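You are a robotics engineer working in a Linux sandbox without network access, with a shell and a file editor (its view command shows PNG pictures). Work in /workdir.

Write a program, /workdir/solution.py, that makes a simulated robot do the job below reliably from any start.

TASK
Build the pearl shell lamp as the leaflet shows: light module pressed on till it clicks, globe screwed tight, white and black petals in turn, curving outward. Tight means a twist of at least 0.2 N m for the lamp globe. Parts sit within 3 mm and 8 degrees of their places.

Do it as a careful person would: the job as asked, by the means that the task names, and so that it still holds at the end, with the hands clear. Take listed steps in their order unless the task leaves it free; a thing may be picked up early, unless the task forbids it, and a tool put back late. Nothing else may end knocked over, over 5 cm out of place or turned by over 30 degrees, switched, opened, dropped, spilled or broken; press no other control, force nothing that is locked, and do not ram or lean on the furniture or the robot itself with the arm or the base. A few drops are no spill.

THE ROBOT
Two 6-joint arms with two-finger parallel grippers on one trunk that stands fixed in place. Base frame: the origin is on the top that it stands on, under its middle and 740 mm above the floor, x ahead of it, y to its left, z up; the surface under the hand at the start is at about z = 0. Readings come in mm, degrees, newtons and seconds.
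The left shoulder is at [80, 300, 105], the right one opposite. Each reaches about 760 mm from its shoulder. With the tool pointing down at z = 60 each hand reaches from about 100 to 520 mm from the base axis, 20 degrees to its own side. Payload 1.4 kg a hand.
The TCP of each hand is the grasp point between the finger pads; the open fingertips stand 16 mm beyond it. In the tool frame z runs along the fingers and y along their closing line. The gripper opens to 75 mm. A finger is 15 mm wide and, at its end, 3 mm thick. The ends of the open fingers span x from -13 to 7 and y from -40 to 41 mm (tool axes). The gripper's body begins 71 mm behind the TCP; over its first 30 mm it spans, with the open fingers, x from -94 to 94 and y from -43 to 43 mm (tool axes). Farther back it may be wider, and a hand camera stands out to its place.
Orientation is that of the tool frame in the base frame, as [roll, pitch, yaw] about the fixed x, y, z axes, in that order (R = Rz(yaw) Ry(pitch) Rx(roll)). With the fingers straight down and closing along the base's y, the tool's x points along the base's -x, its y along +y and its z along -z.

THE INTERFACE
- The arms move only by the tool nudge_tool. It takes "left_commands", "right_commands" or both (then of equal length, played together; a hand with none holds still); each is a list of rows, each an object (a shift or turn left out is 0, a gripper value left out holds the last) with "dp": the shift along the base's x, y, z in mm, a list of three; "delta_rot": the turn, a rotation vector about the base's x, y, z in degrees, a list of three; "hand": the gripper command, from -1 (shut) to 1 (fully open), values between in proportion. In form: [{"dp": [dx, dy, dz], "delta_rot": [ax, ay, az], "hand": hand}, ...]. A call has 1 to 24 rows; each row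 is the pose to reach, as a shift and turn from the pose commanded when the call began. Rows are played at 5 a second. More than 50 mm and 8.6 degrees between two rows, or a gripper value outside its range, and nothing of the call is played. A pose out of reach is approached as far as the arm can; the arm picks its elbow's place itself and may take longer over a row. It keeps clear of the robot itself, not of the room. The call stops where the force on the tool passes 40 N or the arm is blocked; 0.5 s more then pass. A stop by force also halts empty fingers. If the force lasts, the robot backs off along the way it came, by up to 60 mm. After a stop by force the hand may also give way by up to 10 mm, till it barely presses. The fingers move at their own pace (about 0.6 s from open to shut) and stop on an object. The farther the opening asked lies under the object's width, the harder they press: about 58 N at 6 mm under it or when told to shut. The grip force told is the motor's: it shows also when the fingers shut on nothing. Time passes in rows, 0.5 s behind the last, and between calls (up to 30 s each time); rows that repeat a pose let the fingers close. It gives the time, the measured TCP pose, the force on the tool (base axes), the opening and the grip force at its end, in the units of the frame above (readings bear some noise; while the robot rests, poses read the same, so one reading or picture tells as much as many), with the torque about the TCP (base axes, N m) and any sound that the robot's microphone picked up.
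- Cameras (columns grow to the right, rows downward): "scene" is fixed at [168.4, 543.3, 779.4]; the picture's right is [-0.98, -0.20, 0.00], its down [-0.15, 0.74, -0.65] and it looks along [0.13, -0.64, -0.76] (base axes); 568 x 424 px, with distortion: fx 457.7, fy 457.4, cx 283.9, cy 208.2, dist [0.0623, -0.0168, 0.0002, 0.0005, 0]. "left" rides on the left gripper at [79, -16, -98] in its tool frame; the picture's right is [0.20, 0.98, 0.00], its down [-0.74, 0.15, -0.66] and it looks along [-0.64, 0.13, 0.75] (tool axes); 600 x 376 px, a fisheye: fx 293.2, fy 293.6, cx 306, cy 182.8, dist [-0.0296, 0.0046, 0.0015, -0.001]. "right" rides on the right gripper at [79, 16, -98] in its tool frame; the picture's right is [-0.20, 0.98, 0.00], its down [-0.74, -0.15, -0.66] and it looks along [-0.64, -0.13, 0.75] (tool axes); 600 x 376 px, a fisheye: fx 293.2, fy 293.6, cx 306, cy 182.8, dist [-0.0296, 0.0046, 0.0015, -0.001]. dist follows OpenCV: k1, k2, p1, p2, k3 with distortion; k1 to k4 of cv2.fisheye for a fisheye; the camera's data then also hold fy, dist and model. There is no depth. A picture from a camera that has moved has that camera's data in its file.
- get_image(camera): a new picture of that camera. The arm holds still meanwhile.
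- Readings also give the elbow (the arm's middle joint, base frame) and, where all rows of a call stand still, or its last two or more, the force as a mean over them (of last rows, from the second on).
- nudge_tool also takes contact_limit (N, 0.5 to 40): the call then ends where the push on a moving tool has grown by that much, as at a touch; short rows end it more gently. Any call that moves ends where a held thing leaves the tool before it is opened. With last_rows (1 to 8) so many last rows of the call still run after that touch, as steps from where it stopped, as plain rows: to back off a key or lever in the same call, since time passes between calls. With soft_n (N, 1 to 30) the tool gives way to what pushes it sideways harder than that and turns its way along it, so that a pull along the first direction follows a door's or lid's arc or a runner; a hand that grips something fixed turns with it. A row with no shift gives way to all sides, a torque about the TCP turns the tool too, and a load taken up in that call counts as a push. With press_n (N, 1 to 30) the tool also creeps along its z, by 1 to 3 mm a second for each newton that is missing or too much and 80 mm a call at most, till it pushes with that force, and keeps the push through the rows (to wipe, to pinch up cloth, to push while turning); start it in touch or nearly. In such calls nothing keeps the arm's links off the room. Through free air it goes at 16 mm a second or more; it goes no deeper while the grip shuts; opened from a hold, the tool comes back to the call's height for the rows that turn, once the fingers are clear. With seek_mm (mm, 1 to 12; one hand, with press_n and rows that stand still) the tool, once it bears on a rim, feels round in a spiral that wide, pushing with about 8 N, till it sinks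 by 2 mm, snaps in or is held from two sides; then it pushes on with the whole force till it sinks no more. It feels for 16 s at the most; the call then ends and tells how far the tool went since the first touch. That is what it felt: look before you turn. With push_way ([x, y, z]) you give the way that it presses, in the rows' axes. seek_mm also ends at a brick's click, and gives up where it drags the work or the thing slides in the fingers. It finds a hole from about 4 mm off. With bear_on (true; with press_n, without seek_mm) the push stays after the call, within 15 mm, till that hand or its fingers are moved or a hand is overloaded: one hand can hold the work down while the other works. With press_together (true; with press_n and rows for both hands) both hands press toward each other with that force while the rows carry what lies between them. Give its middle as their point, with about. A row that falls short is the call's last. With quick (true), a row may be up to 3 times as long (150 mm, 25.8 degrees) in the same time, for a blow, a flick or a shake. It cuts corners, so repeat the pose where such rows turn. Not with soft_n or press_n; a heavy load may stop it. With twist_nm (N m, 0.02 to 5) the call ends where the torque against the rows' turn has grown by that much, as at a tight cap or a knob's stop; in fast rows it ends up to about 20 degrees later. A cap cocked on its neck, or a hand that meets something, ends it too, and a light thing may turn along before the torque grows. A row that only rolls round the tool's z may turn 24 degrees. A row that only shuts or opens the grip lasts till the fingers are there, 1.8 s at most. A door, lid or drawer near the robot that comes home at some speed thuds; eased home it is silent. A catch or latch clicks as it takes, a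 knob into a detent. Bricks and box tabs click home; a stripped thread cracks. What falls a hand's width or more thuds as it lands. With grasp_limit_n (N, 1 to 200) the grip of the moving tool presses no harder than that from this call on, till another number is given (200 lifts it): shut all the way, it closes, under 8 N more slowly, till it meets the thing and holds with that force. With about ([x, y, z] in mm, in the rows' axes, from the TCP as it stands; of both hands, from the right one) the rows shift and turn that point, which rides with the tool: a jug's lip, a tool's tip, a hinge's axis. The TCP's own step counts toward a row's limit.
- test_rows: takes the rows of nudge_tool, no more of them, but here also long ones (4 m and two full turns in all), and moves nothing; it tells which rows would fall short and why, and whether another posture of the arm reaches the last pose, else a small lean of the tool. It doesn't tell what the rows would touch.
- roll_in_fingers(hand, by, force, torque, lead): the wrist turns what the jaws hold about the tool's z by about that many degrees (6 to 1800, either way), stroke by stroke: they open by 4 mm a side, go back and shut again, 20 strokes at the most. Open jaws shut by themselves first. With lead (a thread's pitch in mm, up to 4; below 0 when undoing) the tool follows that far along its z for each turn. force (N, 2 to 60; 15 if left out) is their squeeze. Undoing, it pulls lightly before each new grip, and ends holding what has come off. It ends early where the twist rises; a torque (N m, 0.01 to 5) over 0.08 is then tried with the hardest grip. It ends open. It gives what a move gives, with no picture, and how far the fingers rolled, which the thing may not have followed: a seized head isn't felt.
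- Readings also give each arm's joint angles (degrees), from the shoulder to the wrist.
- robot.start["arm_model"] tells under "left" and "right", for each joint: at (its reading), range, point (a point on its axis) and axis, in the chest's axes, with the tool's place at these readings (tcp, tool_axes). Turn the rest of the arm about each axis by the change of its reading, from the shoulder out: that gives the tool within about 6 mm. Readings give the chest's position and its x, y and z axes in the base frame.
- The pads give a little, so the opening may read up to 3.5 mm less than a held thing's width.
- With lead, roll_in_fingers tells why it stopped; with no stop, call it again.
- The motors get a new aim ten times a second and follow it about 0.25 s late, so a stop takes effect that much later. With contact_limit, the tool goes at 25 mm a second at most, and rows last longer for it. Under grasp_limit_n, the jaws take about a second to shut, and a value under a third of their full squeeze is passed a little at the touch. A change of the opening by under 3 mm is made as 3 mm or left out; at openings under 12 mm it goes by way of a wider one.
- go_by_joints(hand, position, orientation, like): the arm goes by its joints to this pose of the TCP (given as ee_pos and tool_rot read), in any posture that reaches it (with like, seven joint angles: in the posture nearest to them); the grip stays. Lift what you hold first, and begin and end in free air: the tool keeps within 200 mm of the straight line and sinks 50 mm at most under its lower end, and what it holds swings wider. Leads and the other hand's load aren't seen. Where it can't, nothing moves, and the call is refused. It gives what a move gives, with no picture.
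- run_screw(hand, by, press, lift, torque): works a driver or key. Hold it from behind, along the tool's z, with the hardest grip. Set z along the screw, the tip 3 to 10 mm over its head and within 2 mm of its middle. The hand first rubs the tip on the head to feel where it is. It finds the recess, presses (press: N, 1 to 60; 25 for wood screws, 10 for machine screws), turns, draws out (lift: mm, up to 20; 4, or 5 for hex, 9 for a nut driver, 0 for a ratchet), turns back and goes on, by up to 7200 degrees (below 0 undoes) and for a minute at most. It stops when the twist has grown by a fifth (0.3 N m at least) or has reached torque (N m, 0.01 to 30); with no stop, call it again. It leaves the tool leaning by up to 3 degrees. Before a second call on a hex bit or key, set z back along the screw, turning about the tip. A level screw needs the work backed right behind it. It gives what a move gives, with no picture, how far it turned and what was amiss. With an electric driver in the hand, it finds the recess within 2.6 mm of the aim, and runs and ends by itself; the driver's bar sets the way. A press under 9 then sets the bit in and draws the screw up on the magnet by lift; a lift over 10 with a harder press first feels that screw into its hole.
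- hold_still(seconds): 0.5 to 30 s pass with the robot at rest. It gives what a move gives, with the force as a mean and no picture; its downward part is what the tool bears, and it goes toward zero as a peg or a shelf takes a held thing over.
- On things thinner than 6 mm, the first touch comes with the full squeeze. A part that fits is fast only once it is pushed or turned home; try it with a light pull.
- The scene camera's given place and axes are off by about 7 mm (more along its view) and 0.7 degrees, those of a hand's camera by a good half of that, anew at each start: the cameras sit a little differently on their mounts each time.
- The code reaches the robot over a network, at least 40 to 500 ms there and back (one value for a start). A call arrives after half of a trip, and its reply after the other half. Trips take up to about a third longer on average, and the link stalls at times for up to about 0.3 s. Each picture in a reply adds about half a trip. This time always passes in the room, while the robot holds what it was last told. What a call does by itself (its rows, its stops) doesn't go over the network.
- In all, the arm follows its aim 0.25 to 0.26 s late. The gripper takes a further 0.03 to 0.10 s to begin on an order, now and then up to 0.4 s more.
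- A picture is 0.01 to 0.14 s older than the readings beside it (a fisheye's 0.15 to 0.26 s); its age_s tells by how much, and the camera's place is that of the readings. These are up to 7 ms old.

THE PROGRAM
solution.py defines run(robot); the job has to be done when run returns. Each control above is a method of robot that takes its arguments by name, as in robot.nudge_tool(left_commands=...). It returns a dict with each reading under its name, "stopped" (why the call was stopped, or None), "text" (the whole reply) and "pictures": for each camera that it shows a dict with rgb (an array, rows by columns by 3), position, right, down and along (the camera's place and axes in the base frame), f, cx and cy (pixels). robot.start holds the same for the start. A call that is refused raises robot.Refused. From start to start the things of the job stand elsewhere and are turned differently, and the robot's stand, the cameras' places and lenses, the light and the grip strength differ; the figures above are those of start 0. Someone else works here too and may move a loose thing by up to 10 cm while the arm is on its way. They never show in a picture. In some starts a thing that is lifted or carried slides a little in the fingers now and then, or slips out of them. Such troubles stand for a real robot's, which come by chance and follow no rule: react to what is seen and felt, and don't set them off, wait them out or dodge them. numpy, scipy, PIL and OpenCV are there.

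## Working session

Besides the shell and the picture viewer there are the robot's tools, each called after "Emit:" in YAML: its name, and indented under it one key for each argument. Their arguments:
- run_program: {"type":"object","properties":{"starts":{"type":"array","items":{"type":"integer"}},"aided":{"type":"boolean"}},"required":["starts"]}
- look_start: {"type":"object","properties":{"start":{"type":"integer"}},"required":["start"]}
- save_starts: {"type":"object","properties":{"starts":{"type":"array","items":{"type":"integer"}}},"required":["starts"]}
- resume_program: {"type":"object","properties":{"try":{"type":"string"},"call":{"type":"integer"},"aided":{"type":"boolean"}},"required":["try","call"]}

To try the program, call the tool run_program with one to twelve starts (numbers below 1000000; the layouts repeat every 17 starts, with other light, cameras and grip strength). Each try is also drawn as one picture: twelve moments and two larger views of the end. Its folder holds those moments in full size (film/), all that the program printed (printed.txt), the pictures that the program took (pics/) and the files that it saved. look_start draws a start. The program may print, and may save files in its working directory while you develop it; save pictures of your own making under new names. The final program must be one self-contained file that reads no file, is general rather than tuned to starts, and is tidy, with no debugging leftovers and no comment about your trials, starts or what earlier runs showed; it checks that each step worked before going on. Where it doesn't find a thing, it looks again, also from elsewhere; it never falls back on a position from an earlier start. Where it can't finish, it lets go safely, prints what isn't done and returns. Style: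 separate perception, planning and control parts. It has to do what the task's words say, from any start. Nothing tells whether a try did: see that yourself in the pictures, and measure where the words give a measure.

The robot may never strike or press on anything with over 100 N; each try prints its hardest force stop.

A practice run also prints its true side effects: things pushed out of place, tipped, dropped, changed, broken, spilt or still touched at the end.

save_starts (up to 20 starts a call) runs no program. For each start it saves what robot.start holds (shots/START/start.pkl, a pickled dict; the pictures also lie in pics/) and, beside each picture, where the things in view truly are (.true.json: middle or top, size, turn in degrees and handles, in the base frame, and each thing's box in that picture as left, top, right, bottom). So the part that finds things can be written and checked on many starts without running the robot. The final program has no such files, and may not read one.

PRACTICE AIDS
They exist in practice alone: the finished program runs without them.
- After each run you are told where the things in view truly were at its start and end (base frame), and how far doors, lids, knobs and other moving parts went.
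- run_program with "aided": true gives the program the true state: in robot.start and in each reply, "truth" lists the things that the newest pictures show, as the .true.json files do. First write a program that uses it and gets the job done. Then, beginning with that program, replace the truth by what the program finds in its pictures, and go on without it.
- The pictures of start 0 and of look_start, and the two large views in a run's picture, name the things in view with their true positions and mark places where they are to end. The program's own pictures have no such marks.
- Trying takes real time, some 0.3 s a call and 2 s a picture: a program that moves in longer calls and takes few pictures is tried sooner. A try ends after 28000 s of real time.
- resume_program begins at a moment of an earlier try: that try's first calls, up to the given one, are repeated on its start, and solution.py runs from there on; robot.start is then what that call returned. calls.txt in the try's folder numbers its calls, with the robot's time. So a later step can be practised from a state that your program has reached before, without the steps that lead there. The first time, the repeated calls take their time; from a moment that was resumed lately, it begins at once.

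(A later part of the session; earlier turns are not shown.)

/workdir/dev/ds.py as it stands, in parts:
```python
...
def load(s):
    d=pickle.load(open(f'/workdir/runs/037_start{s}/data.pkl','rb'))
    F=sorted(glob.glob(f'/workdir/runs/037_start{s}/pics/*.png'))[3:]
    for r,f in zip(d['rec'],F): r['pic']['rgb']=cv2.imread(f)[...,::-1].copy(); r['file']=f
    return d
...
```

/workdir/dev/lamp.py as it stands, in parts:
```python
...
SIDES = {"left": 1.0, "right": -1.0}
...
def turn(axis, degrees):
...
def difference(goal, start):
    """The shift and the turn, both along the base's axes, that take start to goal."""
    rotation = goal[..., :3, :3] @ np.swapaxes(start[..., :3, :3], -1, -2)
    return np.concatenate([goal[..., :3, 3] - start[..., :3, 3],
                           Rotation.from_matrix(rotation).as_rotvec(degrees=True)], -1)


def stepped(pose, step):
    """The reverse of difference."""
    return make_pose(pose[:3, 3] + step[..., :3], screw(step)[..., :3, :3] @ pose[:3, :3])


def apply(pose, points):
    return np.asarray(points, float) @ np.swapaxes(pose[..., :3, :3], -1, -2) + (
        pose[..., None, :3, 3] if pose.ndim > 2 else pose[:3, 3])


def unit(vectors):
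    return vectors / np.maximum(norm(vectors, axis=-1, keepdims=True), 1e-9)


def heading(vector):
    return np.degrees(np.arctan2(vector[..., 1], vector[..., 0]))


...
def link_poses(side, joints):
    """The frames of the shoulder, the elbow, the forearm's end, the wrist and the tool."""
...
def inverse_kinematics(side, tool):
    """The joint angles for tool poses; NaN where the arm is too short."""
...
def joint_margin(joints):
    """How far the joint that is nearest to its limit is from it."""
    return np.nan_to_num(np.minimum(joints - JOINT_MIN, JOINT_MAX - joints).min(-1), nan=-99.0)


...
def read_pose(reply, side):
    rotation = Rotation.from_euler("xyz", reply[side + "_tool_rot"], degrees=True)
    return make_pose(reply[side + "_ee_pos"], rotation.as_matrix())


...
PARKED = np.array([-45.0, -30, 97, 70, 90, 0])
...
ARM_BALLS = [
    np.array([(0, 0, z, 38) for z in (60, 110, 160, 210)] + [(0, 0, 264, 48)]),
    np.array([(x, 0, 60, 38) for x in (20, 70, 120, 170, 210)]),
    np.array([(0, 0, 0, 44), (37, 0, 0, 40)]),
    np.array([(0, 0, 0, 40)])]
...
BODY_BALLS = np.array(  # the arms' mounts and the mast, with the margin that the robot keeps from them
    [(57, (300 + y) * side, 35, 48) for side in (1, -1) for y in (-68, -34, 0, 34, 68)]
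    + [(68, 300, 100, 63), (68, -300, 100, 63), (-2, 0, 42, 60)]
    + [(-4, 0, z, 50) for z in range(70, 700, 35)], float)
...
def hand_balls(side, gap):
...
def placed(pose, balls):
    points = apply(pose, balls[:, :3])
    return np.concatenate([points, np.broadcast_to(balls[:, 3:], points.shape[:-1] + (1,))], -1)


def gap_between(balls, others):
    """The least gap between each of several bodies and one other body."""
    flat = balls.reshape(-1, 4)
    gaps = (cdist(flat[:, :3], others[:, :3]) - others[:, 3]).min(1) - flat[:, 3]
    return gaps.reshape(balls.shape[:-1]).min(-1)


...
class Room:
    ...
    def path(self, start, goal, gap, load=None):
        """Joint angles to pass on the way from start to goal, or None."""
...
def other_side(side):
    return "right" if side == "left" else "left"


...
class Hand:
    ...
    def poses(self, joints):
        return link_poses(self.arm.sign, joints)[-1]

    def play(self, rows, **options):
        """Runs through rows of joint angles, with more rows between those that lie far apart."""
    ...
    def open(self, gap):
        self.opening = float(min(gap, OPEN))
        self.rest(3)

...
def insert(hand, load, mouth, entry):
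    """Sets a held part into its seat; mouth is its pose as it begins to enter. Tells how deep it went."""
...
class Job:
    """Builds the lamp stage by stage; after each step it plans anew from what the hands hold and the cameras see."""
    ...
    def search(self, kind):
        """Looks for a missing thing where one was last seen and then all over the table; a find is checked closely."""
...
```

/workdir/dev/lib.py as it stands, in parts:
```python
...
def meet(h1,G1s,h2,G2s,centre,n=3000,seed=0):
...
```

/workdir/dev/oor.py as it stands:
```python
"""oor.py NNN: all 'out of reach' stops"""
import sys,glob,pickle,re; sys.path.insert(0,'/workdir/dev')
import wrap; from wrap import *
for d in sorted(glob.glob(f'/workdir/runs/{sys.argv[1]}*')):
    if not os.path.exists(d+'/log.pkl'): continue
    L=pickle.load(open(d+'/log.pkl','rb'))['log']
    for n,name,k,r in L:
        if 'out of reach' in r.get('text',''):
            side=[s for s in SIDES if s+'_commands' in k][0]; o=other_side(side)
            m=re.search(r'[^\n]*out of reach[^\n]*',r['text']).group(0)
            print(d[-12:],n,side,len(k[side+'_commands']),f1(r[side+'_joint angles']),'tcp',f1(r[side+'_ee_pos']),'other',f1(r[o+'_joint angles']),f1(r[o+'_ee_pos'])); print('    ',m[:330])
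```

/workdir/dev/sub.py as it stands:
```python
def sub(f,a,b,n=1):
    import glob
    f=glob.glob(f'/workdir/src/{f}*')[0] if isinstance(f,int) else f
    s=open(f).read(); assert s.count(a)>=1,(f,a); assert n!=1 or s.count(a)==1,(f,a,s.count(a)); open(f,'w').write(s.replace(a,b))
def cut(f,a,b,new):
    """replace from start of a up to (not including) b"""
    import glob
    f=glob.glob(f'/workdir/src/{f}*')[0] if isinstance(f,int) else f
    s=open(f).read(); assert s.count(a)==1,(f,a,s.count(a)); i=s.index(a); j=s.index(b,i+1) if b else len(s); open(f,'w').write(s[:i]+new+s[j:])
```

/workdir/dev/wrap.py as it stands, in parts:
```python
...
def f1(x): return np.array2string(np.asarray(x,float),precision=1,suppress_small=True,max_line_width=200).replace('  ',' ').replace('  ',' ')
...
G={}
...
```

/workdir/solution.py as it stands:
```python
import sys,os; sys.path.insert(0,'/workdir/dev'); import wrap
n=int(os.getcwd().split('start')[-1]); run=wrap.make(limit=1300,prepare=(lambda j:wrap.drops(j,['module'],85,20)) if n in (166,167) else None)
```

```bash
cd /workdir; export OMP_NUM_THREADS=1; cat > dev/meet.py <<'EOF'
"""meet.py: collects (left joints,right joints,gaps,refused) for arm-arm refusals and accepted rows from all logs"""
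import sys,glob,pickle,re; sys.path.insert(0,'/workdir/dev')
import wrap; from wrap import *
bad=[];ok=[]
for d in sorted(glob.glob('/workdir/runs/0[4-9]*')):
    if not os.path.exists(d+'/log.pkl') or int(d.split('/')[-1][:3])<45: continue
    try: L=pickle.load(open(d+'/log.pkl','rb'))['log']
    except Exception as e: continue
    cmd={}; prev=None
    for n,name,k,r in L:
        if name!='nudge_tool': continue
        if 'left_commands' in k and 'right_commands' in k: prev=r; continue
        side=[s for s in SIDES if s+'_commands' in k][0]; o=other_side(side)
        q={s:np.array(r[s+'_joint angles']) for s in SIDES}; g={s:r[s+'_finger_gap'] for s in SIDES}
        m=re.search(r'row (\d+): the arm would meet the other arm',r['text'])
        if m and prev is not None:
            row=k[side+'_commands'][int(m.group(1))-1]
            goal=inverse_kinematics(SIDES[side],stepped(read_pose(prev,side),np.r_[row['dp'],row['delta_rot']]))
            bad.append((d[-12:],n,side,dict(q),{**q,side:goal},g,np.array(prev[side+'_joint angles']),int(m.group(1)),len(k[side+'_commands'])))
        elif not r['stopped']: ok.append((d[-12:],n,side,q,g))
        prev=r
pickle.dump((bad,ok),open('/workdir/dev/meet.pkl','wb')); print(len(bad),len(ok))
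def segs(side,q):
    sh,el,fo,wr,to=link_poses(SIDES[side],q); P=lambda T,*p:apply(T,p)
    return {'up':(P(sh,0,0,0),P(el,0,0,0)),'fore':(P(el,20,0,60),P(fo,0,0,0)),'w1':(P(fo,0,0,0),P(wr,0,0,0)),'w2':(P(wr,0,0,0),P(to,-44,0,-95)),'rail':(P(to,-44,-40,-80),P(to,-44,40,-80)),'rail2':(P(to,-85,0,-80),P(to,0,0,-80)),'cam':(P(to,79,-16*SIDES[side],-98),)*2,'fing':(P(to,-30,0,-60),P(to,0,0,10))}
def dist(q):
    A,B=segs('left',q['left']),segs('right',q['right']); t=np.linspace(0,1,21)[:,None]
    return {(a,b):cdist(A[a][0]+t*(A[a][1]-A[a][0]),B[b][0]+t*(B[b][1]-B[b][0])).min() for a in A for b in B}
if __name__=='__main__':
    last=None
    for d,n,side,q,goal,g,p,row,rows in bad:
        if last and last[0]==d and n-last[1]<4: last=(d,n); continue
        last=(d,n); D,G=dist(q),dist(goal); print(d,n,side,f'row {row}/{rows}',' '.join(f'{a}-{b}:{D[a,b]:.0f}>{G[a,b]:.0f}' for a,b in sorted(D,key=D.get)[:5]))
    M={}
    for d,n,side,q,g in ok:
        if norm(link_poses(1,q['left'])[-1][:3,3]-link_poses(-1,q['right'])[-1][:3,3])>350: continue
        for k,v in dist(q).items(): M.setdefault(tuple(sorted(k)),[]).append(v)
    for k in M: print(k,np.sort(M[k])[[0,10,50]].round(0),end='; ')
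EOF
python dev/meet.py
```

```text
48 16645
047_start138 78 left row 2/5 fing-fing:449>501 fing-rail:499>528 fing-rail2:511>506 fing-w2:529>543 rail2-fing:538>474
047_start138 87 left row 3/6 fing-fing:427>498 fing-rail:473>523 fing-rail2:484>501 fing-w2:503>538 rail2-fing:516>472
047_start138 96 left row 2/5 fing-fing:424>497 fing-rail:469>523 fing-rail2:480>501 fing-w2:499>538 rail2-fing:512>472
047_start138 105 left row 2/5 fing-fing:450>503 fing-rail:500>530 fing-rail2:512>508 fing-w2:530>545 rail2-fing:539>476
047_start138 114 left row 2/5 fing-fing:432>497 fing-rail:479>523 fing-rail2:491>501 fing-w2:509>538 rail2-fing:521>471
047_start138 123 left row 3/6 fing-fing:424>498 fing-rail:469>523 fing-rail2:481>501 fing-w2:500>538 rail2-fing:513>472
047_start138 132 left row 3/6 fing-fing:422>499 fing-rail:467>524 fing-rail2:479>502 fing-w2:498>539 rail2-fing:511>473
047_start138 141 left row 2/5 fing-fing:446>503 fing-rail:495>530 fing-rail2:507>508 fing-w2:525>545 rail2-fing:535>476
047_start138 150 left row 2/5 fing-fing:437>499 fing-rail:484>525 fing-rail2:495>502 fing-w2:514>540 rail2-fing:525>472
047_start138 159 left row 2/5 fing-fing:429>497 fing-rail:475>523 fing-rail2:487>501 fing-w2:506>538 rail2-fing:518>471
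047_start138 168 left row 2/5 fing-fing:445>502 fing-rail:494>529 fing-rail2:506>507 fing-w2:524>544 rail2-fing:534>475
047_start138 177 left row 2/5 fing-fing:434>498 fing-rail:480>524 fing-rail2:492>502 fing-w2:511>539 rail2-fing:522>472
047_start138 186 left row 3/6 fing-fing:429>497 fing-rail:475>522 fing-rail2:487>500 fing-w2:506>537 rail2-fing:518>471
047_start138 195 left row 2/5 fing-fing:427>496 fing-rail:472>522 fing-rail2:484>500 fing-w2:503>537 rail2-fing:515>470
047_start138 204 left row 2/5 fing-fing:428>499 fing-rail:475>524 fing-rail2:487>502 fing-w2:505>539 rail2-fing:517>473
047_start138 213 left row 2/5 fing-fing:431>497 fing-rail:478>522 fing-rail2:490>500 fing-w2:509>537 rail2-fing:520>471
047_start138 222 left row 2/5 fing-fing:427>497 fing-rail:472>523 fing-rail2:484>501 fing-w2:503>538 rail2-fing:515>471
047_start138 231 left row 2/5 fing-fing:444>501 fing-rail:493>528 fing-rail2:505>506 fing-w2:523>543 rail2-fing:533>475
047_start138 240 left row 3/6 fing-fing:428>497 fing-rail:474>522 fing-rail2:486>500 fing-w2:504>537 rail2-fing:516>471
047_start138 249 left row 2/5 fing-fing:443>502 fing-rail:492>529 fing-rail2:504>507 fing-w2:522>544 rail2-fing:532>475
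047_start138 258 left row 2/5 fing-fing:432>497 fing-rail:479>523 fing-rail2:491>501 fing-w2:510>538 rail2-fing:521>471
047_start138 267 left row 2/5 fing-fing:447>501 fing-rail:496>528 fing-rail2:508>505 fing-w2:526>542 rail2-fing:536>474
047_start142 84 left row 4/4 rail-cam:329>499 rail2-cam:345>506 fing-cam:350>530 rail-fing:362>426 rail2-fing:365>447
048_start150 82 right row 12/16 cam-fing:188>256 fing-rail2:216>183 cam-rail:219>234 cam-rail2:225>231 rail-fing:230>217
048_start152 215 right row 1/2 up-fing:530>274 fing-fing:539>572 up-up:556>556 rail-fing:569>603 rail2-fing:576>583
048_start152 264 right row 2/3 up-fing:527>270 fing-fing:539>569 up-up:555>554 rail-fing:568>599 rail2-fing:575>579
050_start142 84 left row 5/8 rail2-cam:366>446 rail-cam:393>434 w2-cam:403>422 w1-cam:406>386 fing-cam:420>468
050_start142 100 left row 9/9 rail2-cam:221>291 rail-cam:233>314 w2-cam:256>286 fing-cam:262>344 w1-cam:281>232
050_start143 236 left row 1/3 fing-fing:247>395 fing-cam:324>512 fing-rail2:328>433 rail-fing:335>372 rail2-fing:336>339
050_start143 243 right row 14/14 fing-fing:207>437 cam-fing:214>433 rail2-fing:253>459 fing-rail:276>401 rail-fing:285>462
050_start143 249 right row 14/14 cam-fing:187>315 rail2-fing:245>376 rail-fing:251>405 cam-rail:261>280 cam-rail2:263>297
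052_start155 443 left row 9/13 fing-fing:507>478 up-up:561>561 fing-rail2:569>490 fing-rail:571>494 fing-w2:592>522
052_start155 492 left row 10/13 fing-fing:531>496 up-up:561>561 fing-rail2:590>515 fing-rail:595>515 fing-w2:614>544
052_start165 662 left row 2/3 rail2-cam:118>276 fing-cam:144>313 rail-cam:145>280 w2-cam:156>221 rail2-rail2:190>259
052_start168 671 right row 1/6 rail2-cam:88>405 fing-cam:106>446 rail-cam:110>415 w2-cam:122>439 rail2-rail2:155>446
('up', 'up') [320. 333. 356.]; ('fore', 'up') [206. 243. 309.]; ('up', 'w1') [196. 233. 285.]; ('up', 'w2') [182. 196. 228.]; ('rail', 'up') [142. 156. 199.]; ('rail2', 'up') [166. 176. 204.]; ('cam', 'up') [156. 192. 223.]; ('fing', 'up') [117. 141. 156.]; ('fore', 'fore') [148. 161. 166.]; ('fore', 'w1') [148. 156. 164.]; ('fore', 'w2') [175. 183. 187.]; ('fore', 'rail') [166. 173. 203.]; ('fore', 'rail2') [157. 164. 183.]; ('cam', 'fore') [106. 119. 134.]; ('fing', 'fore') [ 80. 107. 136.]; ('w1', 'w1') [150. 162. 167.]; ('w1', 'w2') [172. 175. 185.]; ('rail', 'w1') [150. 156. 188.]; ('rail2', 'w1') [131. 135. 163.]; ('cam', 'w1') [ 76.  92. 113.]; ('fing', 'w1') [ 65.  96. 118.]; ('w2', 'w2') [142. 153. 168.]; ('rail', 'w2') [118. 124. 139.]; ('rail2', 'w2') [ 99. 108. 122.]; ('cam', 'w2') [46. 61. 84.]; ('fing', 'w2') [63. 70. 87.]; ('rail', 'rail') [104. 113. 133.]; ('rail', 'rail2') [ 73.  81. 103.]; ('cam', 'rail') [14. 32. 73.]; ('fing', 'rail') [34. 45. 67.]; ('rail2', 'rail2') [65. 76. 99.]; ('cam', 'rail2') [32. 42. 47.]; ('fing', 'rail2') [48. 55. 60.]; ('cam', 'cam') [17. 24. 37.]; ('cam', 'fing') [15. 21. 26.]; ('fing', 'fing') [15. 35. 46.]; 
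```

```bash
cd /workdir; export OMP_NUM_THREADS=1; python dev/oor.py 052 | cut -c1-250 | grep -v "^  " | head -8;  python - <<'EOF'
import sys,pickle; sys.path.insert(0,'/workdir/dev')
import wrap; from wrap import *
L=pickle.load(open('/workdir/runs/052_start155/log.pkl','rb'))['log']
for n,name,k,r in L:
    if n in(442,443,444): print(n,name,list(k),len(list(k.values())[0]),r['text'][:400],[f1(inverse_kinematics(SIDES[s],read_pose(r,s))) for s in SIDES],[r[s+'_joint angles'] for s in SIDES])
EOF
```

```text
052_start155 443 left 13 [ 75.5 -24. 0. 113. 70.4 100.8 45.6] tcp [113.7 93.6 171.9] other [ 83.4 -10.9 0. 112.3 62. 93.9 -16.3] [112. -54.3 133.3]
052_start155 444 right 6 [ 83.3 -10.9 0. 111.7 63.3 93.8 -16.5] tcp [112.2 -57.4 136. ] other [ 75.5 -23.8 0. 113.1 70.5 101. 46.7] [113.7 93.5 170.9]
052_start155 492 left 13 [ 78.5 -23.7 0. 115.3 70.9 102.3 55.9] tcp [101.8 93.8 159.7] other [ 79.5 -13.6 0. 114.8 58.8 88.3 -17.6] [114.3 -52.8 132.2]
052_start155 493 right 6 [ 79.5 -13.6 0. 114.8 58.8 88.3 -17.6] tcp [114.3 -52.7 132.2] other [ 78.5 -23.7 0. 115.3 70.9 102.4 56.9] [101.9 93.4 159.6]
052_start155 495 right 4 [ 79.4 -13.8 0. 114.7 58.8 88.1 -17.7] tcp [114.4 -52.6 133.8] other [ 78.5 -23.7 0. 115.4 70.9 102.5 56.9] [101.8 93.5 159.4]
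052_start155 497 right 4 [ 79.4 -13.8 0. 114.7 58.8 88.1 -17.8] tcp [114.5 -52.5 134.1] other [ 78.5 -23.7 0. 115.4 70.9 102.5 56.9] [101.8 93.6 159.3]
052_start155 499 right 4 [ 79.4 -13.9 0. 114.6 58.8 88.1 -17.8] tcp [114.5 -52.4 134.3] other [ 78.5 -23.7 0. 115.4 70.9 102.5 56.9] [102. 93.6 159.3]
052_start155 501 right 4 [ 79.4 -13.9 0. 114.6 58.8 88.1 -17.8] tcp [114.4 -52.4 134.8] other [ 78.5 -23.7 0. 115.4 70.9 102.5 56.9] [102. 93.6 159.3]
442 nudge_tool ['left_commands'] 7 time_s: 741.7
left_ee_pos: [257.0, 143.7, 276.3]
left_tool_rot: [154.3, 33.1, 93.9]
left_ft_force: [0.1, 1.0, -3.3]
left_moment: [-0.09, -0.03, -0.05]
left_finger_gap: 0.0
left_finger_force: 0.8
left_joint angles: [43.6, -25.0, 0.0, 95.8, 68.3, 89.2, -34.5]
left_elbow: [-5.9, 362.9, 344.2]
right_ee_pos: [112.0, -54.4, 133.2]
right_tool_rot: [-171.5, 14.8, -79.7]
right_ft_force: [-1.2, -2.6, -3.3]
 ['[ 43.6 -25. 95.7 68.3 89.3 -34.4]', '[ 83.5 -10.9 112.3 62. 93.9 -16.3]'] [[43.6, -25.0, 0.0, 95.8, 68.3, 89.2, -34.5], [83.4, -10.9, 0.0, 112.3, 62.0, 93.9, -16.3]]
443 nudge_tool ['left_commands'] 13 time_s: 744.1
left_ee_pos: [113.7, 93.6, 171.9]
left_tool_rot: [-172.0, 21.8, 153.7]
left_ft_force: [1.0, 0.1, 1.9]
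left_moment: [-0.09, 0.01, -0.09]
left_finger_gap: 0.0
left_finger_force: 1.4
left_joint angles: [75.5, -24.0, 0.0, 113.0, 70.4, 100.8, 45.6]
left_elbow: [38.0, 384.9, 345.9]
left hand out of reach, approached as far as the arm can: row 9 (row 9: the arm would meet the other arm; sho ['[ 75.5 -24. 113. 70.4 100.8 45.7]', '[ 83.5 -10.9 112.3 62. 93.9 -16.3]'] [[75.5, -24.0, 0.0, 113.0, 70.4, 100.8, 45.6], [83.4, -10.9, 0.0, 112.3, 62.0, 93.9, -16.3]]
444 nudge_tool ['right_commands'] 6 time_s: 745.1
left_ee_pos: [113.7, 93.5, 170.9]
left_tool_rot: [-172.0, 21.6, 154.7]
left_ft_force: [0.6, 1.7, -1.9]
left_moment: [-0.04, 0.04, -0.08]
left_finger_gap: 0.0
left_finger_force: 1.5
left_joint angles: [75.5, -23.8, 0.0, 113.1, 70.5, 101.0, 46.7]
left_elbow: [38.0, 384.0, 346.9]
right_ee_pos: [112.2, -57.4, 136.0]
right_tool_rot: [-171.7, 14.2, -79.7]
right_ft_force: [-2.5, -2.5, -3.1] ['[ 75.5 -23.9 113.1 70.5 101. 46.7]', '[ 83.3 -10.9 111.7 63.3 93.9 -16.5]'] [[75.5, -23.8, 0.0, 113.1, 70.5, 101.0, 46.7], [83.3, -10.9, 0.0, 111.7, 63.3, 93.8, -16.5]]
```

```bash
cd /workdir; export OMP_NUM_THREADS=1; python - <<'EOF'
import sys; sys.path.insert(0,'/workdir/dev')
from sub import *
f='/workdir/dev/meet.py'
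sub(f,"q={s:np.array(r[s+'_joint angles']) for s in SIDES}","q={s:np.delete(r[s+'_joint angles'],2) for s in SIDES}")
sub(f,"if last and last[0]==d and n-last[1]<4","if last and last[0]==d and n-last[1]<10")
EOF
python dev/meet.py | cut -c1-1800
```

```text
48 16645
047_start138 78 left row 2/5 cam-rail:89>82 fing-rail:108>109 rail2-rail:109>104 fing-fing:110>111 cam-w2:112>104
047_start142 84 left row 4/4 rail-cam:91>78 cam-cam:100>111 rail2-cam:102>98 w2-cam:106>96 w1-cam:113>104
048_start150 82 right row 12/16 rail-rail:71>67 rail-fing:74>69 w2-rail:88>80 rail-rail2:93>85 w1-rail:95>87
048_start152 215 right row 1/2 rail-cam:78>82 w2-cam:108>111 rail2-cam:111>115 fing-cam:119>123 w1-cam:119>121
048_start152 264 right row 2/3 rail-cam:78>78 w2-cam:108>107 rail2-cam:112>112 w1-cam:120>117 fing-cam:120>120
050_start142 84 left row 5/8 rail-cam:67>69 w2-cam:88>84 rail2-cam:92>89 w1-cam:100>93 fing-cam:112>113
050_start142 100 left row 9/9 rail-fore:109>108 rail2-fore:128>124 rail-up:131>118 cam-up:135>133 rail-cam:139>146
050_start143 236 left row 1/3 fing-rail2:94>87 fing-rail:105>108 fing-w2:126>124 rail2-w1:127>126 rail2-w2:127>126
052_start155 443 left row 9/13 rail-rail2:72>63 fing-rail2:98>92 rail-rail:104>97 rail2-rail2:106>98 rail-w2:108>101
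052_start155 492 left row 10/13 rail-rail2:67>65 fing-rail2:101>101 rail2-rail2:103>102 rail-rail:106>105 rail-w2:109>107
052_start165 662 left row 2/3 fing-cam:69>64 rail-fore:101>107 rail-cam:117>96 rail2-cam:121>98 cam-up:126>120
052_start168 671 right row 1/6 fing-cam:76>81 rail2-cam:103>104 cam-up:104>101 rail-cam:104>108 w2-cam:121>124
('up', 'up') [320. 349. 387.]; ('fore', 'up') [161. 168. 179.]; ('up', 'w1') [151. 158. 170.]; ('up', 'w2') [126. 143. 162.]; ('rail', 'up') [ 86. 104. 134.]; ('rail2', 'up') [115. 128. 147.]; ('cam', 'up') [ 81. 107. 132.]; ('fing', 'up') [ 89. 118. 155.]; ('fore', 'fore') [132. 135. 151.]; ('fore', 'w1') [131. 134. 148.]; ('fore', 'w2') [125. 144. 156.]; ('fore', 'rail') [ 89. 108. 135.]; ('fore', 'rail2') [113. 128. 148.]; ('cam', 'fore') [129. 137. 156.]; ('fing', 'fore') [ 90. 149. 171.]; ('w1', 'w1') [140. 143. 163.]; ('w1', 'w2') [130. 137. 157.]; ('rail', 'w1') [ 90.  98. 120.]; ('rail2', 'w1') [110. 121. 129.]; ('cam', 'w1') [100. 113. 120.]; ('fing', 'w1') [121. 134. 146.]; ('w2', 'w2') [130. 136. 142.]; ('rail', 'w2') [ 88.  96. 105.]; ('rail2', 'w2') [ 94. 100. 105.]; ('cam', 'w2') [75. 81. 92.]; ('fing', 'w2') [ 90.  95. 101.]; ('rail', 'rail') [59. 67. 76.]; ('rail', 'rail2') [59. 62. 66.]; ('cam', 'rail') [38. 43. 55.]; ('fing', 'rail') [56. 66. 71.]; ('rail2', 'rail2') [79. 81. 84.]; ('cam', 'rail2') [51. 56. 73.]; ('fing', 'rail2') [64. 65. 75.]; ('cam', 'cam') [33. 70. 82.]; ('cam', 'fing') [43. 49. 54.]; ('fing', 'fing') [ 1.  3. 22.]; 
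```

```bash
cd /workdir; export OMP_NUM_THREADS=1; cat > dev/x53.py <<'EOF'
import sys,os,pickle; sys.path.insert(0,'/workdir/dev')
from lamp import *
def balls(side,q,gap):
    *links,tool=link_poses(SIDES[side],q)
    return np.concatenate([placed(l,b) for l,b in zip(links,ARM_BALLS)]+[placed(tool,hand_balls(side,gap)[::-1][:14]),placed(tool,hand_balls(side,gap)[::9])],-2)
def target(rng,side,p):
    while True:
        n=200; t=turn('z',heading(p-[60,300*SIDES[side],0])+rng.uniform(-70,70,n))@turn('y',180-rng.uniform(-10,90,n))@turn('z',rng.uniform(-115,115,n))
        t[:,:3,3]=p+rng.normal(0,70,(n,3)); q=inverse_kinematics(SIDES[side],t); q=q[joint_margin(q)>6]
        for x in q[:10]:
            B=balls(side,PARKED+np.linspace(0,1,8)[:,None]*(x-PARKED),75)[:,5:]
            if (B[...,2]-B[...,3]).min()>0 and gap_between(B,BODY_BALLS).min()>12: return x
        return None
def cases(seed,count,gap):
    rng=np.random.default_rng(seed); out=[]
    while len(out)<count:
        p=rng.uniform([110,-260,70],[430,260,260]); q={s:target(rng,s,p) for s in SIDES}
        if any(v is None for v in q.values()): continue
        S=np.linspace(.4,1,31); Q={s:PARKED+S[:,None]*(q[s]-PARKED) for s in SIDES}; A,B=(balls(s,Q[s],gap) for s in SIDES)
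        g=np.array([gap_between(a,b) for a,b in zip(A,B)])
        if g.min()>5 or g[0]<90: continue
        s0,s1=S[np.argmax(g<90)-1],S[np.argmax(g<5)]+.01
        S=np.r_[np.linspace(0,s0,7)[1:-1],np.linspace(s0,s1,19)]; out.append({s:PARKED+S[:,None]*(q[s]-PARKED) for s in SIDES})
    return out
def run(robot):
    n=int(os.getcwd().split('start')[-1]); gap=[0,75][n%2]
    job=Job(robot)
    for h in job.hands.values(): h.opening=float(gap); h.play([PARKED]*5)
    res=[]
    for c in cases(n,450,gap):
        k={s+'_commands':[{'dp':d[:3].tolist(),'delta_rot':d[3:].tolist()} for d in difference(h.poses(c[s]),h.poses(h.aim))] for s,h in job.hands.items()}
        try: t=robot.test_rows(**k)['text']
        except robot.Refused as e: t='REF '+str(e)
        res.append((c,gap,t))
    pickle.dump(res,open('res.pkl','wb')); print(len(res))
EOF
time python -c "
import sys; sys.path.insert(0,'dev'); import x53; print(len(x53.cases(0,20,0)))"; echo "import sys; sys.path.insert(0,'/workdir/dev'); from x53 import run" > solution.py
```

```text
20
real	0m0.406s
user	0m0.372s
sys	0m0.032s
```

Emit:
run_program:
  starts: [102,103]
  aided: true

```text
start 102: the program ran to its end; ended at 116 s after 452 calls; force stops 0; side effects: none; picture: runs/053_start102/film.png
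truly, at the start (base frame, mm): lamp base middle [367.0, -104.0, 31.0], turned 72.0 degrees; lamp battery middle [443.0, 154.0, 20.0], turned 60.0 degrees; white shell petal middle [363.0, 251.0, 10.0], turned -106.0 degrees; white shell petal middle [109.0, -126.0, 10.0], turned -64.0 degrees; white shell petal middle [218.0, -172.0, 10.0], turned 132.0 degrees; black shell petal middle [319.0, -391.0, 10.0], turned -175.0 degrees; black shell petal middle [340.0, -273.0, 16.0], turned 16.0 degrees; black shell petal middle [311.0, -527.0, 2.0], turned -172.0 degrees; light module middle [174.0, -485.0, 12.0], turned 45.0 degrees; lamp globe middle [180.0, -343.0, 29.0], turned 123.0 degrees; leaflet middle [657.0, -65.0, 133.0], turned -95.0 degrees; polished half shell middle [670.0, -550.0, 6.0], turned -90.0 degrees
truly, at the end (base frame, mm): lamp base middle [367.0, -104.0, 31.0], turned 72.0 degrees; lamp battery middle [443.0, 154.0, 20.0], turned 60.0 degrees; white shell petal middle [363.0, 251.0, 10.0], turned -106.0 degrees; white shell petal middle [109.0, -126.0, 10.0], turned -64.0 degrees; white shell petal middle [218.0, -172.0, 10.0], turned 132.0 degrees; black shell petal middle [319.0, -391.0, 10.0], turned -175.0 degrees; black shell petal middle [340.0, -273.0, 16.0], turned 16.0 degrees; black shell petal middle [311.0, -527.0, 2.0], turned -172.0 degrees; light module middle [174.0, -485.0, 12.0], turned 45.0 degrees; lamp globe middle [180.0, -343.0, 29.0], turned 123.0 degrees
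450

start 103: the program ran to its end; ended at 131 s after 452 calls; force stops 0; side effects: none; picture: runs/053_start103/film.png
truly, at the start (base frame, mm): lamp base middle [391.0, 34.0, 31.0], turned 66.0 degrees; lamp battery middle [220.0, 117.0, 20.0], turned 58.0 degrees; white shell petal middle [269.0, 226.0, 10.0], turned 16.0 degrees; white shell petal middle [462.0, 335.0, 10.0], turned -58.0 degrees; white shell petal middle [501.0, 446.0, 10.0], turned 68.0 degrees; black shell petal middle [468.0, -419.0, 10.0], turned 88.0 degrees; black shell petal middle [284.0, -151.0, 10.0], turned 49.0 degrees; black shell petal middle [166.0, -182.0, 10.0], turned -102.0 degrees; light module middle [510.0, -221.0, 12.0], turned -123.0 degrees; lamp globe middle [105.0, 77.0, 29.0], turned -58.0 degrees; polished half shell middle [670.0, -350.0, 6.0], turned -90.0 degrees; leaflet middle [644.0, 93.0, 133.0], turned -85.0 degrees; polished half shell middle [610.0, -500.0, 6.0], turned -20.0 degrees
truly, at the end (base frame, mm): lamp base middle [391.0, 34.0, 31.0], turned 66.0 degrees; lamp battery middle [220.0, 117.0, 20.0], turned 58.0 degrees; white shell petal middle [269.0, 226.0, 10.0], turned 16.0 degrees; white shell petal middle [462.0, 335.0, 10.0], turned -58.0 degrees; white shell petal middle [501.0, 446.0, 10.0], turned 68.0 degrees; black shell petal middle [468.0, -419.0, 10.0], turned 88.0 degrees; black shell petal middle [284.0, -151.0, 10.0], turned 49.0 degrees; black shell petal middle [166.0, -182.0, 10.0], turned -102.0 degrees; light module middle [510.0, -221.0, 12.0], turned -123.0 degrees; lamp globe middle [105.0, 77.0, 29.0], turned -58.0 degrees
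450
```

```bash
cd /workdir; python - <<'EOF'
import pickle
R=pickle.load(open('runs/053_start102/res.pkl','rb'))
for c,g,t in R[:4]: print(t[:600]); print('--')
import collections,re
print(collections.Counter(re.sub(r'[-\d.]+','#',t)[:70] for c,g,t in R).most_common(5))
EOF
```

```text
right hand would fall short: row 23 (row 23: joint 4 at its end (1 is at the shoulder); short by 7.0 mm and 236.0 degrees; another posture of the arm reaches the last pose)
--
every row is in reach
--
every row is in reach
--
left hand would fall short: row 21, 22, 23, 24 (row 21: the arm would meet the other arm; short by 4.0 mm and 0.0 degrees; another posture of the arm reaches the last pose)
right hand would fall short: row 24 (row 24: the arm would meet the other arm; short by 5.0 mm and 1.0 degrees; another posture of the arm reaches the last pose)
--
[('every row is in reach', 335), ('left hand would fall short: row # (row #: the arm would meet the other', 39), ('right hand would fall short: row # (row #: the arm would meet the othe', 19), ('left hand would fall short: row #, # (row #: the arm would meet the ot', 11), ('left hand would fall short: row #, #, # (row #: the arm would meet the', 7)]
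```

```bash
cd /workdir; export OMP_NUM_THREADS=1; cat > dev/r53.py <<'EOF'
import sys,glob,pickle,re; sys.path.insert(0,'/workdir/dev')
from lamp import *
bad=[];ok=[]
for f in glob.glob('/workdir/runs/053*/res.pkl'):
    for c,g,t in pickle.load(open(f,'rb')):
        first=[(int(m.group(2)),m.group(1),m.group(3)) for m in re.finditer(r'(left|right) hand would fall short: [^(]*\(row (\d+): ([^;]*)',t)]
        k=min(first)[0]-1 if first else 24
        for i in range(5,k): ok.append((c['left'][i],c['right'][i],g))
        if first and 'other arm' in min(first)[2]: bad.append((c['left'][k],c['right'][k],g,min(first)[1],c['left'][k-1],c['right'][k-1]))
def segs(side,q):
    sh,el,fo,wr,to=link_poses(SIDES[side],q); P=lambda T,*p:apply(T,[p])[...,0,:]
    return {'up':(P(sh,0,0,0),P(el,0,0,0)),'fore':(P(el,20,0,60),P(fo,0,0,0)),'w1':(P(fo,0,0,0),P(wr,0,0,0)),'w2':(P(wr,0,0,0),P(to,-44,0,-95)),'rail':(P(to,-44,-40,-80),P(to,-44,40,-80)),'rail2':(P(to,-85,0,-80),P(to,0,0,-80)),'cam':(P(to,79,-16*SIDES[side],-98),)*2,'fing':(P(to,-30,0,-60),P(to,0,0,10))}
def dist(ql,qr):
    A,B=segs('left',ql),segs('right',qr); t=np.linspace(0,1,11)[:,None]; pts=lambda s:s[0][:,None]+t*(s[1]-s[0])[:,None]
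    return {(a,b):norm(pts(A[a])[:,:,None]-pts(B[b])[:,None],axis=-1).min((1,2)) for a in A for b in B}
if __name__=='__main__':
    print(len(bad),len(ok))
    O=dist(*[np.array([o[k] for o in ok]) for k in (0,1)]); B=dist(*[np.array([o[k] for o in bad]) for k in (0,1)])
    keys=sorted({tuple(sorted(k)) for k in O}); sym=lambda D,k:np.minimum(D[k],D[k[::-1]])
    for k in keys:
        o,b=np.sort(sym(O,k)),sym(B,k)
        print(k,o[[0,10]].round(0),(b<o[0]+3).sum(),(b<o[10]).sum(),end='; ')
EOF
python dev/r53.py
```

```text
220 15819
('cam', 'cam') [14. 28.] 0 0; ('cam', 'fing') [ 5. 13.] 0 0; ('cam', 'fore') [51. 71.] 0 1; ('cam', 'rail') [13. 22.] 0 0; ('cam', 'rail2') [ 9. 22.] 0 0; ('cam', 'up') [ 89. 118.] 0 2; ('cam', 'w1') [39. 44.] 0 0; ('cam', 'w2') [23. 37.] 0 0; ('fing', 'fing') [2. 5.] 1 1; ('fing', 'fore') [47. 63.] 1 5; ('fing', 'rail') [ 3. 10.] 1 1; ('fing', 'rail2') [ 4. 14.] 0 0; ('fing', 'up') [ 59. 112.] 1 1; ('fing', 'w1') [12. 35.] 0 0; ('fing', 'w2') [ 9. 27.] 0 0; ('fore', 'fore') [ 90. 106.] 1 2; ('fore', 'rail') [55. 68.] 1 2; ('fore', 'rail2') [63. 75.] 0 1; ('fore', 'up') [183. 216.] 0 4; ('fore', 'w1') [67. 86.] 0 1; ('fore', 'w2') [68. 87.] 0 1; ('rail', 'rail') [14. 30.] 0 0; ('rail', 'rail2') [14. 25.] 0 0; ('rail', 'up') [112. 142.] 1 2; ('rail', 'w1') [27. 46.] 0 1; ('rail', 'w2') [19. 41.] 0 0; ('rail2', 'rail2') [11. 26.] 0 1; ('rail2', 'up') [108. 141.] 2 3; ('rail2', 'w1') [38. 48.] 0 0; ('rail2', 'w2') [31. 43.] 0 1; ('up', 'up') [374. 386.] 0 0; ('up', 'w1') [171. 191.] 3 3; ('up', 'w2') [142. 170.] 2 3; ('w1', 'w1') [51. 74.] 0 0; ('w1', 'w2') [51. 67.] 0 0; ('w2', 'w2') [54. 67.] 0 0; 
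```

```bash
cd /workdir; export OMP_NUM_THREADS=1; python - <<'EOF'
import sys; sys.path.insert(0,'/workdir/dev')
from r53 import *
import collections
ql,qr=[np.array([o[k] for o in bad]) for k in (0,1)]; B=dist(ql,qr)
for i in range(0,220,11):
    print(bad[i][3],bad[i][2],' '.join(f'{a}-{b}:{B[a,b][i]:.0f}' for a,b in sorted(B,key=lambda k:B[k][i])[:5]))
R=pickle.load(open('runs/053_start102/res.pkl','rb'))
print(collections.Counter(re.search(r'row (\d+)',t).group(1) for c,g,t in R if 'other arm' in t))
print(collections.Counter(re.search(r'short by ([\d.]+)',t).group(1) for c,g,t in R if 'other arm' in t).most_common(12))
EOF
```

```text
left 0 w1-fing:54 cam-cam:57 w2-fing:58 fore-fing:74 fore-rail:109
right 0 fing-w1:57 fing-w2:57 rail2-w1:72 rail2-w2:72 rail-w1:77
left 0 rail-fing:46 rail-rail:54 rail-rail2:64 fing-fing:71 rail2-fing:71
right 0 rail2-rail:98 w2-rail:113 w1-rail:117 rail-rail:118 rail2-rail2:123
left 0 rail2-rail2:50 rail-rail2:52 rail-rail:58 w2-rail2:71 rail-fing:74
right 0 fing-w2:31 fing-w1:44 fing-rail2:56 rail-cam:59 fing-rail:64
left 0 fing-fing:29 rail2-rail2:51 rail-rail:68 rail2-rail:75 rail2-fing:78
left 0 cam-fing:32 w1-rail:68 w1-rail2:73 w2-rail2:73 w2-rail:75
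left 0 w1-rail2:52 w2-rail2:52 rail-rail:65 w2-rail:82 rail2-rail:82
right 0 cam-fing:75 fore-rail:87 fore-rail2:114 up-rail2:118 fore-w2:124
left 75 rail-fing:5 rail2-fing:39 fing-fing:43 w2-fing:44 rail2-rail:50
left 75 fore-fing:40 fore-cam:109 fore-rail2:117 w1-fing:133 fore-rail:137
right 75 cam-fing:64 fore-rail:91 rail2-fing:109 up-rail2:111 up-rail:123
right 75 fing-rail2:60 rail-rail2:76 rail2-w2:78 rail2-w1:79 fing-rail:81
right 75 cam-rail:50 fing-fing:69 rail2-fing:72 rail-fing:74 cam-fing:83
right 75 rail-cam:35 rail2-rail:74 rail2-cam:75 w2-cam:75 rail2-rail2:79
right 75 fing-cam:58 rail-cam:66 rail2-cam:77 w2-cam:91 fing-rail2:93
left 75 cam-fing:32 rail2-fing:66 rail-rail:84 rail-fing:93 w2-fing:97
right 75 rail2-rail:56 rail-rail:84 rail-cam:89 rail-rail2:91 rail2-w2:93
left 75 rail-fing:61 w1-rail2:67 w2-rail2:67 fing-fing:88 rail2-fing:90
Counter({'21': 18, '23': 17, '22': 13, '24': 13, '20': 10, '17': 9, '19': 9, '16': 7, '18': 6, '14': 3, '15': 2, '13': 1, '12': 1})
[('4.0', 26), ('5.0', 25), ('3.0', 18), ('6.0', 14), ('7.0', 9), ('9.0', 7), ('8.0', 4), ('12.0', 2), ('13.0', 2), ('17.0', 1), ('11.0', 1)]
```

```bash
cd /workdir; export OMP_NUM_THREADS=1; cat > dev/r53b.py <<'EOF'
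import sys; sys.path.insert(0,'/workdir/dev')
from r53 import *
T=[(4,x,y,z) for x in (-130,-90,-44,0,45,90) for y in (-45,0,45) for z in (-250,-210,-166,-125,-85,-45,0)]
T+=[(1,x,0,z) for x in (0,60,120,180,245) for z in (0,60)]+[(0,0,0,z) for z in (130,200,264)]+[(2,0,0,0),(2,37,0,0)]
T=np.array(T,float)
def pts(side,q):
    L=link_poses(SIDES[side],q); out=np.zeros((len(q),len(T),3),np.float32)
    for l in range(5):
        m=T[:,0]==l
        if m.any(): out[:,m]=apply(L[l],T[m,1:]*[1,SIDES[side],1])
    return out
def D(ql,qr):
    A,B=pts('left',ql),pts('right',qr); d=norm(A[:,:,None]-B[:,None],axis=-1); return np.minimum(d,d.swapaxes(1,2))
ql,qr=[np.array([o[k] for o in ok]) for k in (0,1)]
lo=np.full((3,len(T),len(T)),1e9,np.float32)
for i in range(0,len(ql),200): lo=np.sort(np.concatenate([lo,D(ql[i:i+200],qr[i:i+200])]),0)[:3]
B=D(*[np.array([o[k] for o in bad]) for k in (0,1)])
E=B<lo[2]+2; left=np.ones(len(B),bool)
for _ in range(14):
    c=E[left].sum(0); i,j=np.unravel_index(c.argmax(),c.shape); print(T[i],T[j],lo[:,i,j].round(),c[i,j]); left&=~E[:,i,j]
print(left.sum())
EOF
python dev/r53b.py
```

```text
[  4. -90.  45. -45.] [  1. 245.   0.  60.] [54. 55. 58.] 6
[   4.  -44.   45. -210.] [ 1. 60.  0.  0.] [165. 170. 171.] 5
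[   4. -130.  -45. -125.] [  4.  45.   0. -45.] [14. 14. 17.] 4
[   4.    0.    0. -250.] [ 4. 45. 45.  0.] [95. 96. 98.] 4
[   4. -130.  -45. -210.] [  4. -44. -45. -45.] [13. 19. 20.] 3
[   4. -130.  -45. -125.] [  4.   0.   0. -45.] [ 9. 14. 14.] 3
[   4. -130.    0.  -45.] [ 2. 37.  0.  0.] [19. 24. 26.] 3
[   4. -130.   45. -166.] [   4.  -44.  -45. -166.] [24. 25. 28.] 3
[   4.  -90.  -45. -250.] [   4.  -44.    0. -125.] [24. 27. 29.] 3
[  4. -90. -45. -85.] [   4.  -90.    0. -166.] [20. 21. 22.] 3
[   4.  -90.    0. -166.] [  4. -44.  45.   0.] [35. 35. 36.] 3
[  4. -90.  45. -85.] [   4.  -44.  -45. -166.] [12. 16. 19.] 3
[  4. -90.  45. -85.] [   4.   90.   45. -125.] [41. 45. 47.] 3
[  4. -44. -45. -85.] [  4.  45.  45. -45.] [20. 28. 30.] 3
171
```

```bash
cd /workdir; export OMP_NUM_THREADS=1; cat > dev/r53c.py <<'EOF'
import sys; sys.path.insert(0,'/workdir/dev')
from r53 import *
rng=np.random.default_rng(int(sys.argv[1]))
T=[(4,x,y,-82,25) for x in (-70,-20) for y in (-25,25)]+[(4,-44,0,z,33) for z in (-110,-140)]+[(4,79,-16,-98,12),(4,-20,0,-30,15),(4,-60,0,-55,15)]
T+=[(3,0,0,0,40),(2,0,0,0,44),(2,37,0,0,40)]+[(1,x,0,60,38) for x in (20,90,150,210)]+[(0,0,0,z,40) for z in (130,200,264)]
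T+=[(4,*rng.uniform([-110,-50,-200],[20,50,-40]),15) for _ in range(8)]
T=np.array(T,float); link=T[:,0].astype(int); P=T[:,1:].copy()
keep=[i for i in range(len(ok)) if i+5>=len(ok) or any(norm(ok[j+1][0]-ok[j][0])+norm(ok[j+1][1]-ok[j][1])>40 for j in range(i,i+4))]
S=[ok[i] for i in keep]+bad; y=np.r_[np.ones(len(keep)),-np.ones(len(bad))]; w=np.where(y>0,1,4.)
F=[np.stack(link_poses(SIDES[s],np.array([o[k] for o in S])),1)[:,link] for k,s in enumerate(SIDES)]
M=[np.array([1,1,1.]),np.array([1,-1,1.])]
m=v=0
for it in range(500):
    C=[np.einsum('nkij,kj->nki',f[...,:3,:3],P[:,:3]*mm)+f[...,:3,3] for f,mm in zip(F,M)]
    A,B=[c.astype(np.float32) for c in C]
    d=np.sqrt(np.maximum((A**2).sum(-1)[:,:,None]+(B**2).sum(-1)[:,None]-2*A@B.swapaxes(1,2),1))-P[:,3,None]-P[:,3]
    k=d.reshape(len(d),-1).argmin(1); i,j=np.divmod(k,len(P)); n=np.arange(len(d)); g=d[n,i,j]
    s=max(8-it/50,2); dl=-y*w/(1+np.exp(np.clip(y*g/s,-30,30))); u=unit(C[0][n,i]-C[1][n,j]); G=np.zeros_like(P)
    np.add.at(G,i,np.c_[np.einsum('nij,ni->nj',F[0][n,i,:3,:3],u)*M[0],-np.ones(len(n))]*dl[:,None]); np.add.at(G,j,np.c_[-np.einsum('nij,ni->nj',F[1][n,j,:3,:3],u)*M[1],-np.ones(len(n))]*dl[:,None])
    m=.9*m+.1*G; v=.99*v+.01*G*G; P-=1.0*m/np.sqrt(v/(1-.99**(it+1))+1)
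    if it%100==0 or it==499: print(it,'ok wrong',((y>0)&(g<-4)).sum(),'/',(y>0).sum(),'bad wrong',((y<0)&(g>4)).sum(),np.percentile(g[y<0],[50,90,99]).round())
c=np.bincount(np.r_[i[y<0],j[y<0]],minlength=len(P))
print([(int(l),*p.round().astype(int).tolist(),int(x)) for l,p,x in zip(link,P,c) if x>5])
EOF
time python dev/r53c.py 0
```

```text
0 ok wrong 1186 / 3592 bad wrong 131 [11. 39. 80.]
100 ok wrong 184 / 3592 bad wrong 128 [ 6. 22. 48.]
200 ok wrong 134 / 3592 bad wrong 103 [ 3. 17. 36.]
300 ok wrong 171 / 3592 bad wrong 86 [ 2. 15. 34.]
400 ok wrong 169 / 3592 bad wrong 86 [ 2. 14. 34.]
499 ok wrong 168 / 3592 bad wrong 86 [ 2. 15. 34.]
[(4, -83, -73, -104, 8, 39), (4, -85, 14, -94, 7, 16), (4, -42, -40, -105, 5, 15), (4, 33, 28, -82, 9, 7), (4, 62, -40, -72, 6, 16), (4, -9, -5, 16, 12, 50), (4, -39, 15, -45, 2, 12), (3, -8, 2, 69, 14, 40), (2, 11, -64, 20, 15, 37), (1, 66, -1, 119, 60, 6), (4, -113, 47, -64, 10, 47), (4, 48, 28, -243, 23, 10), (4, -11, -69, -61, 9, 39), (4, -111, 80, -140, 9, 16), (4, -127, -34, -180, 11, 47), (4, -89, -22, -139, 6, 20)]
real	0m24.027s
user	0m23.272s
sys	0m0.744s
```

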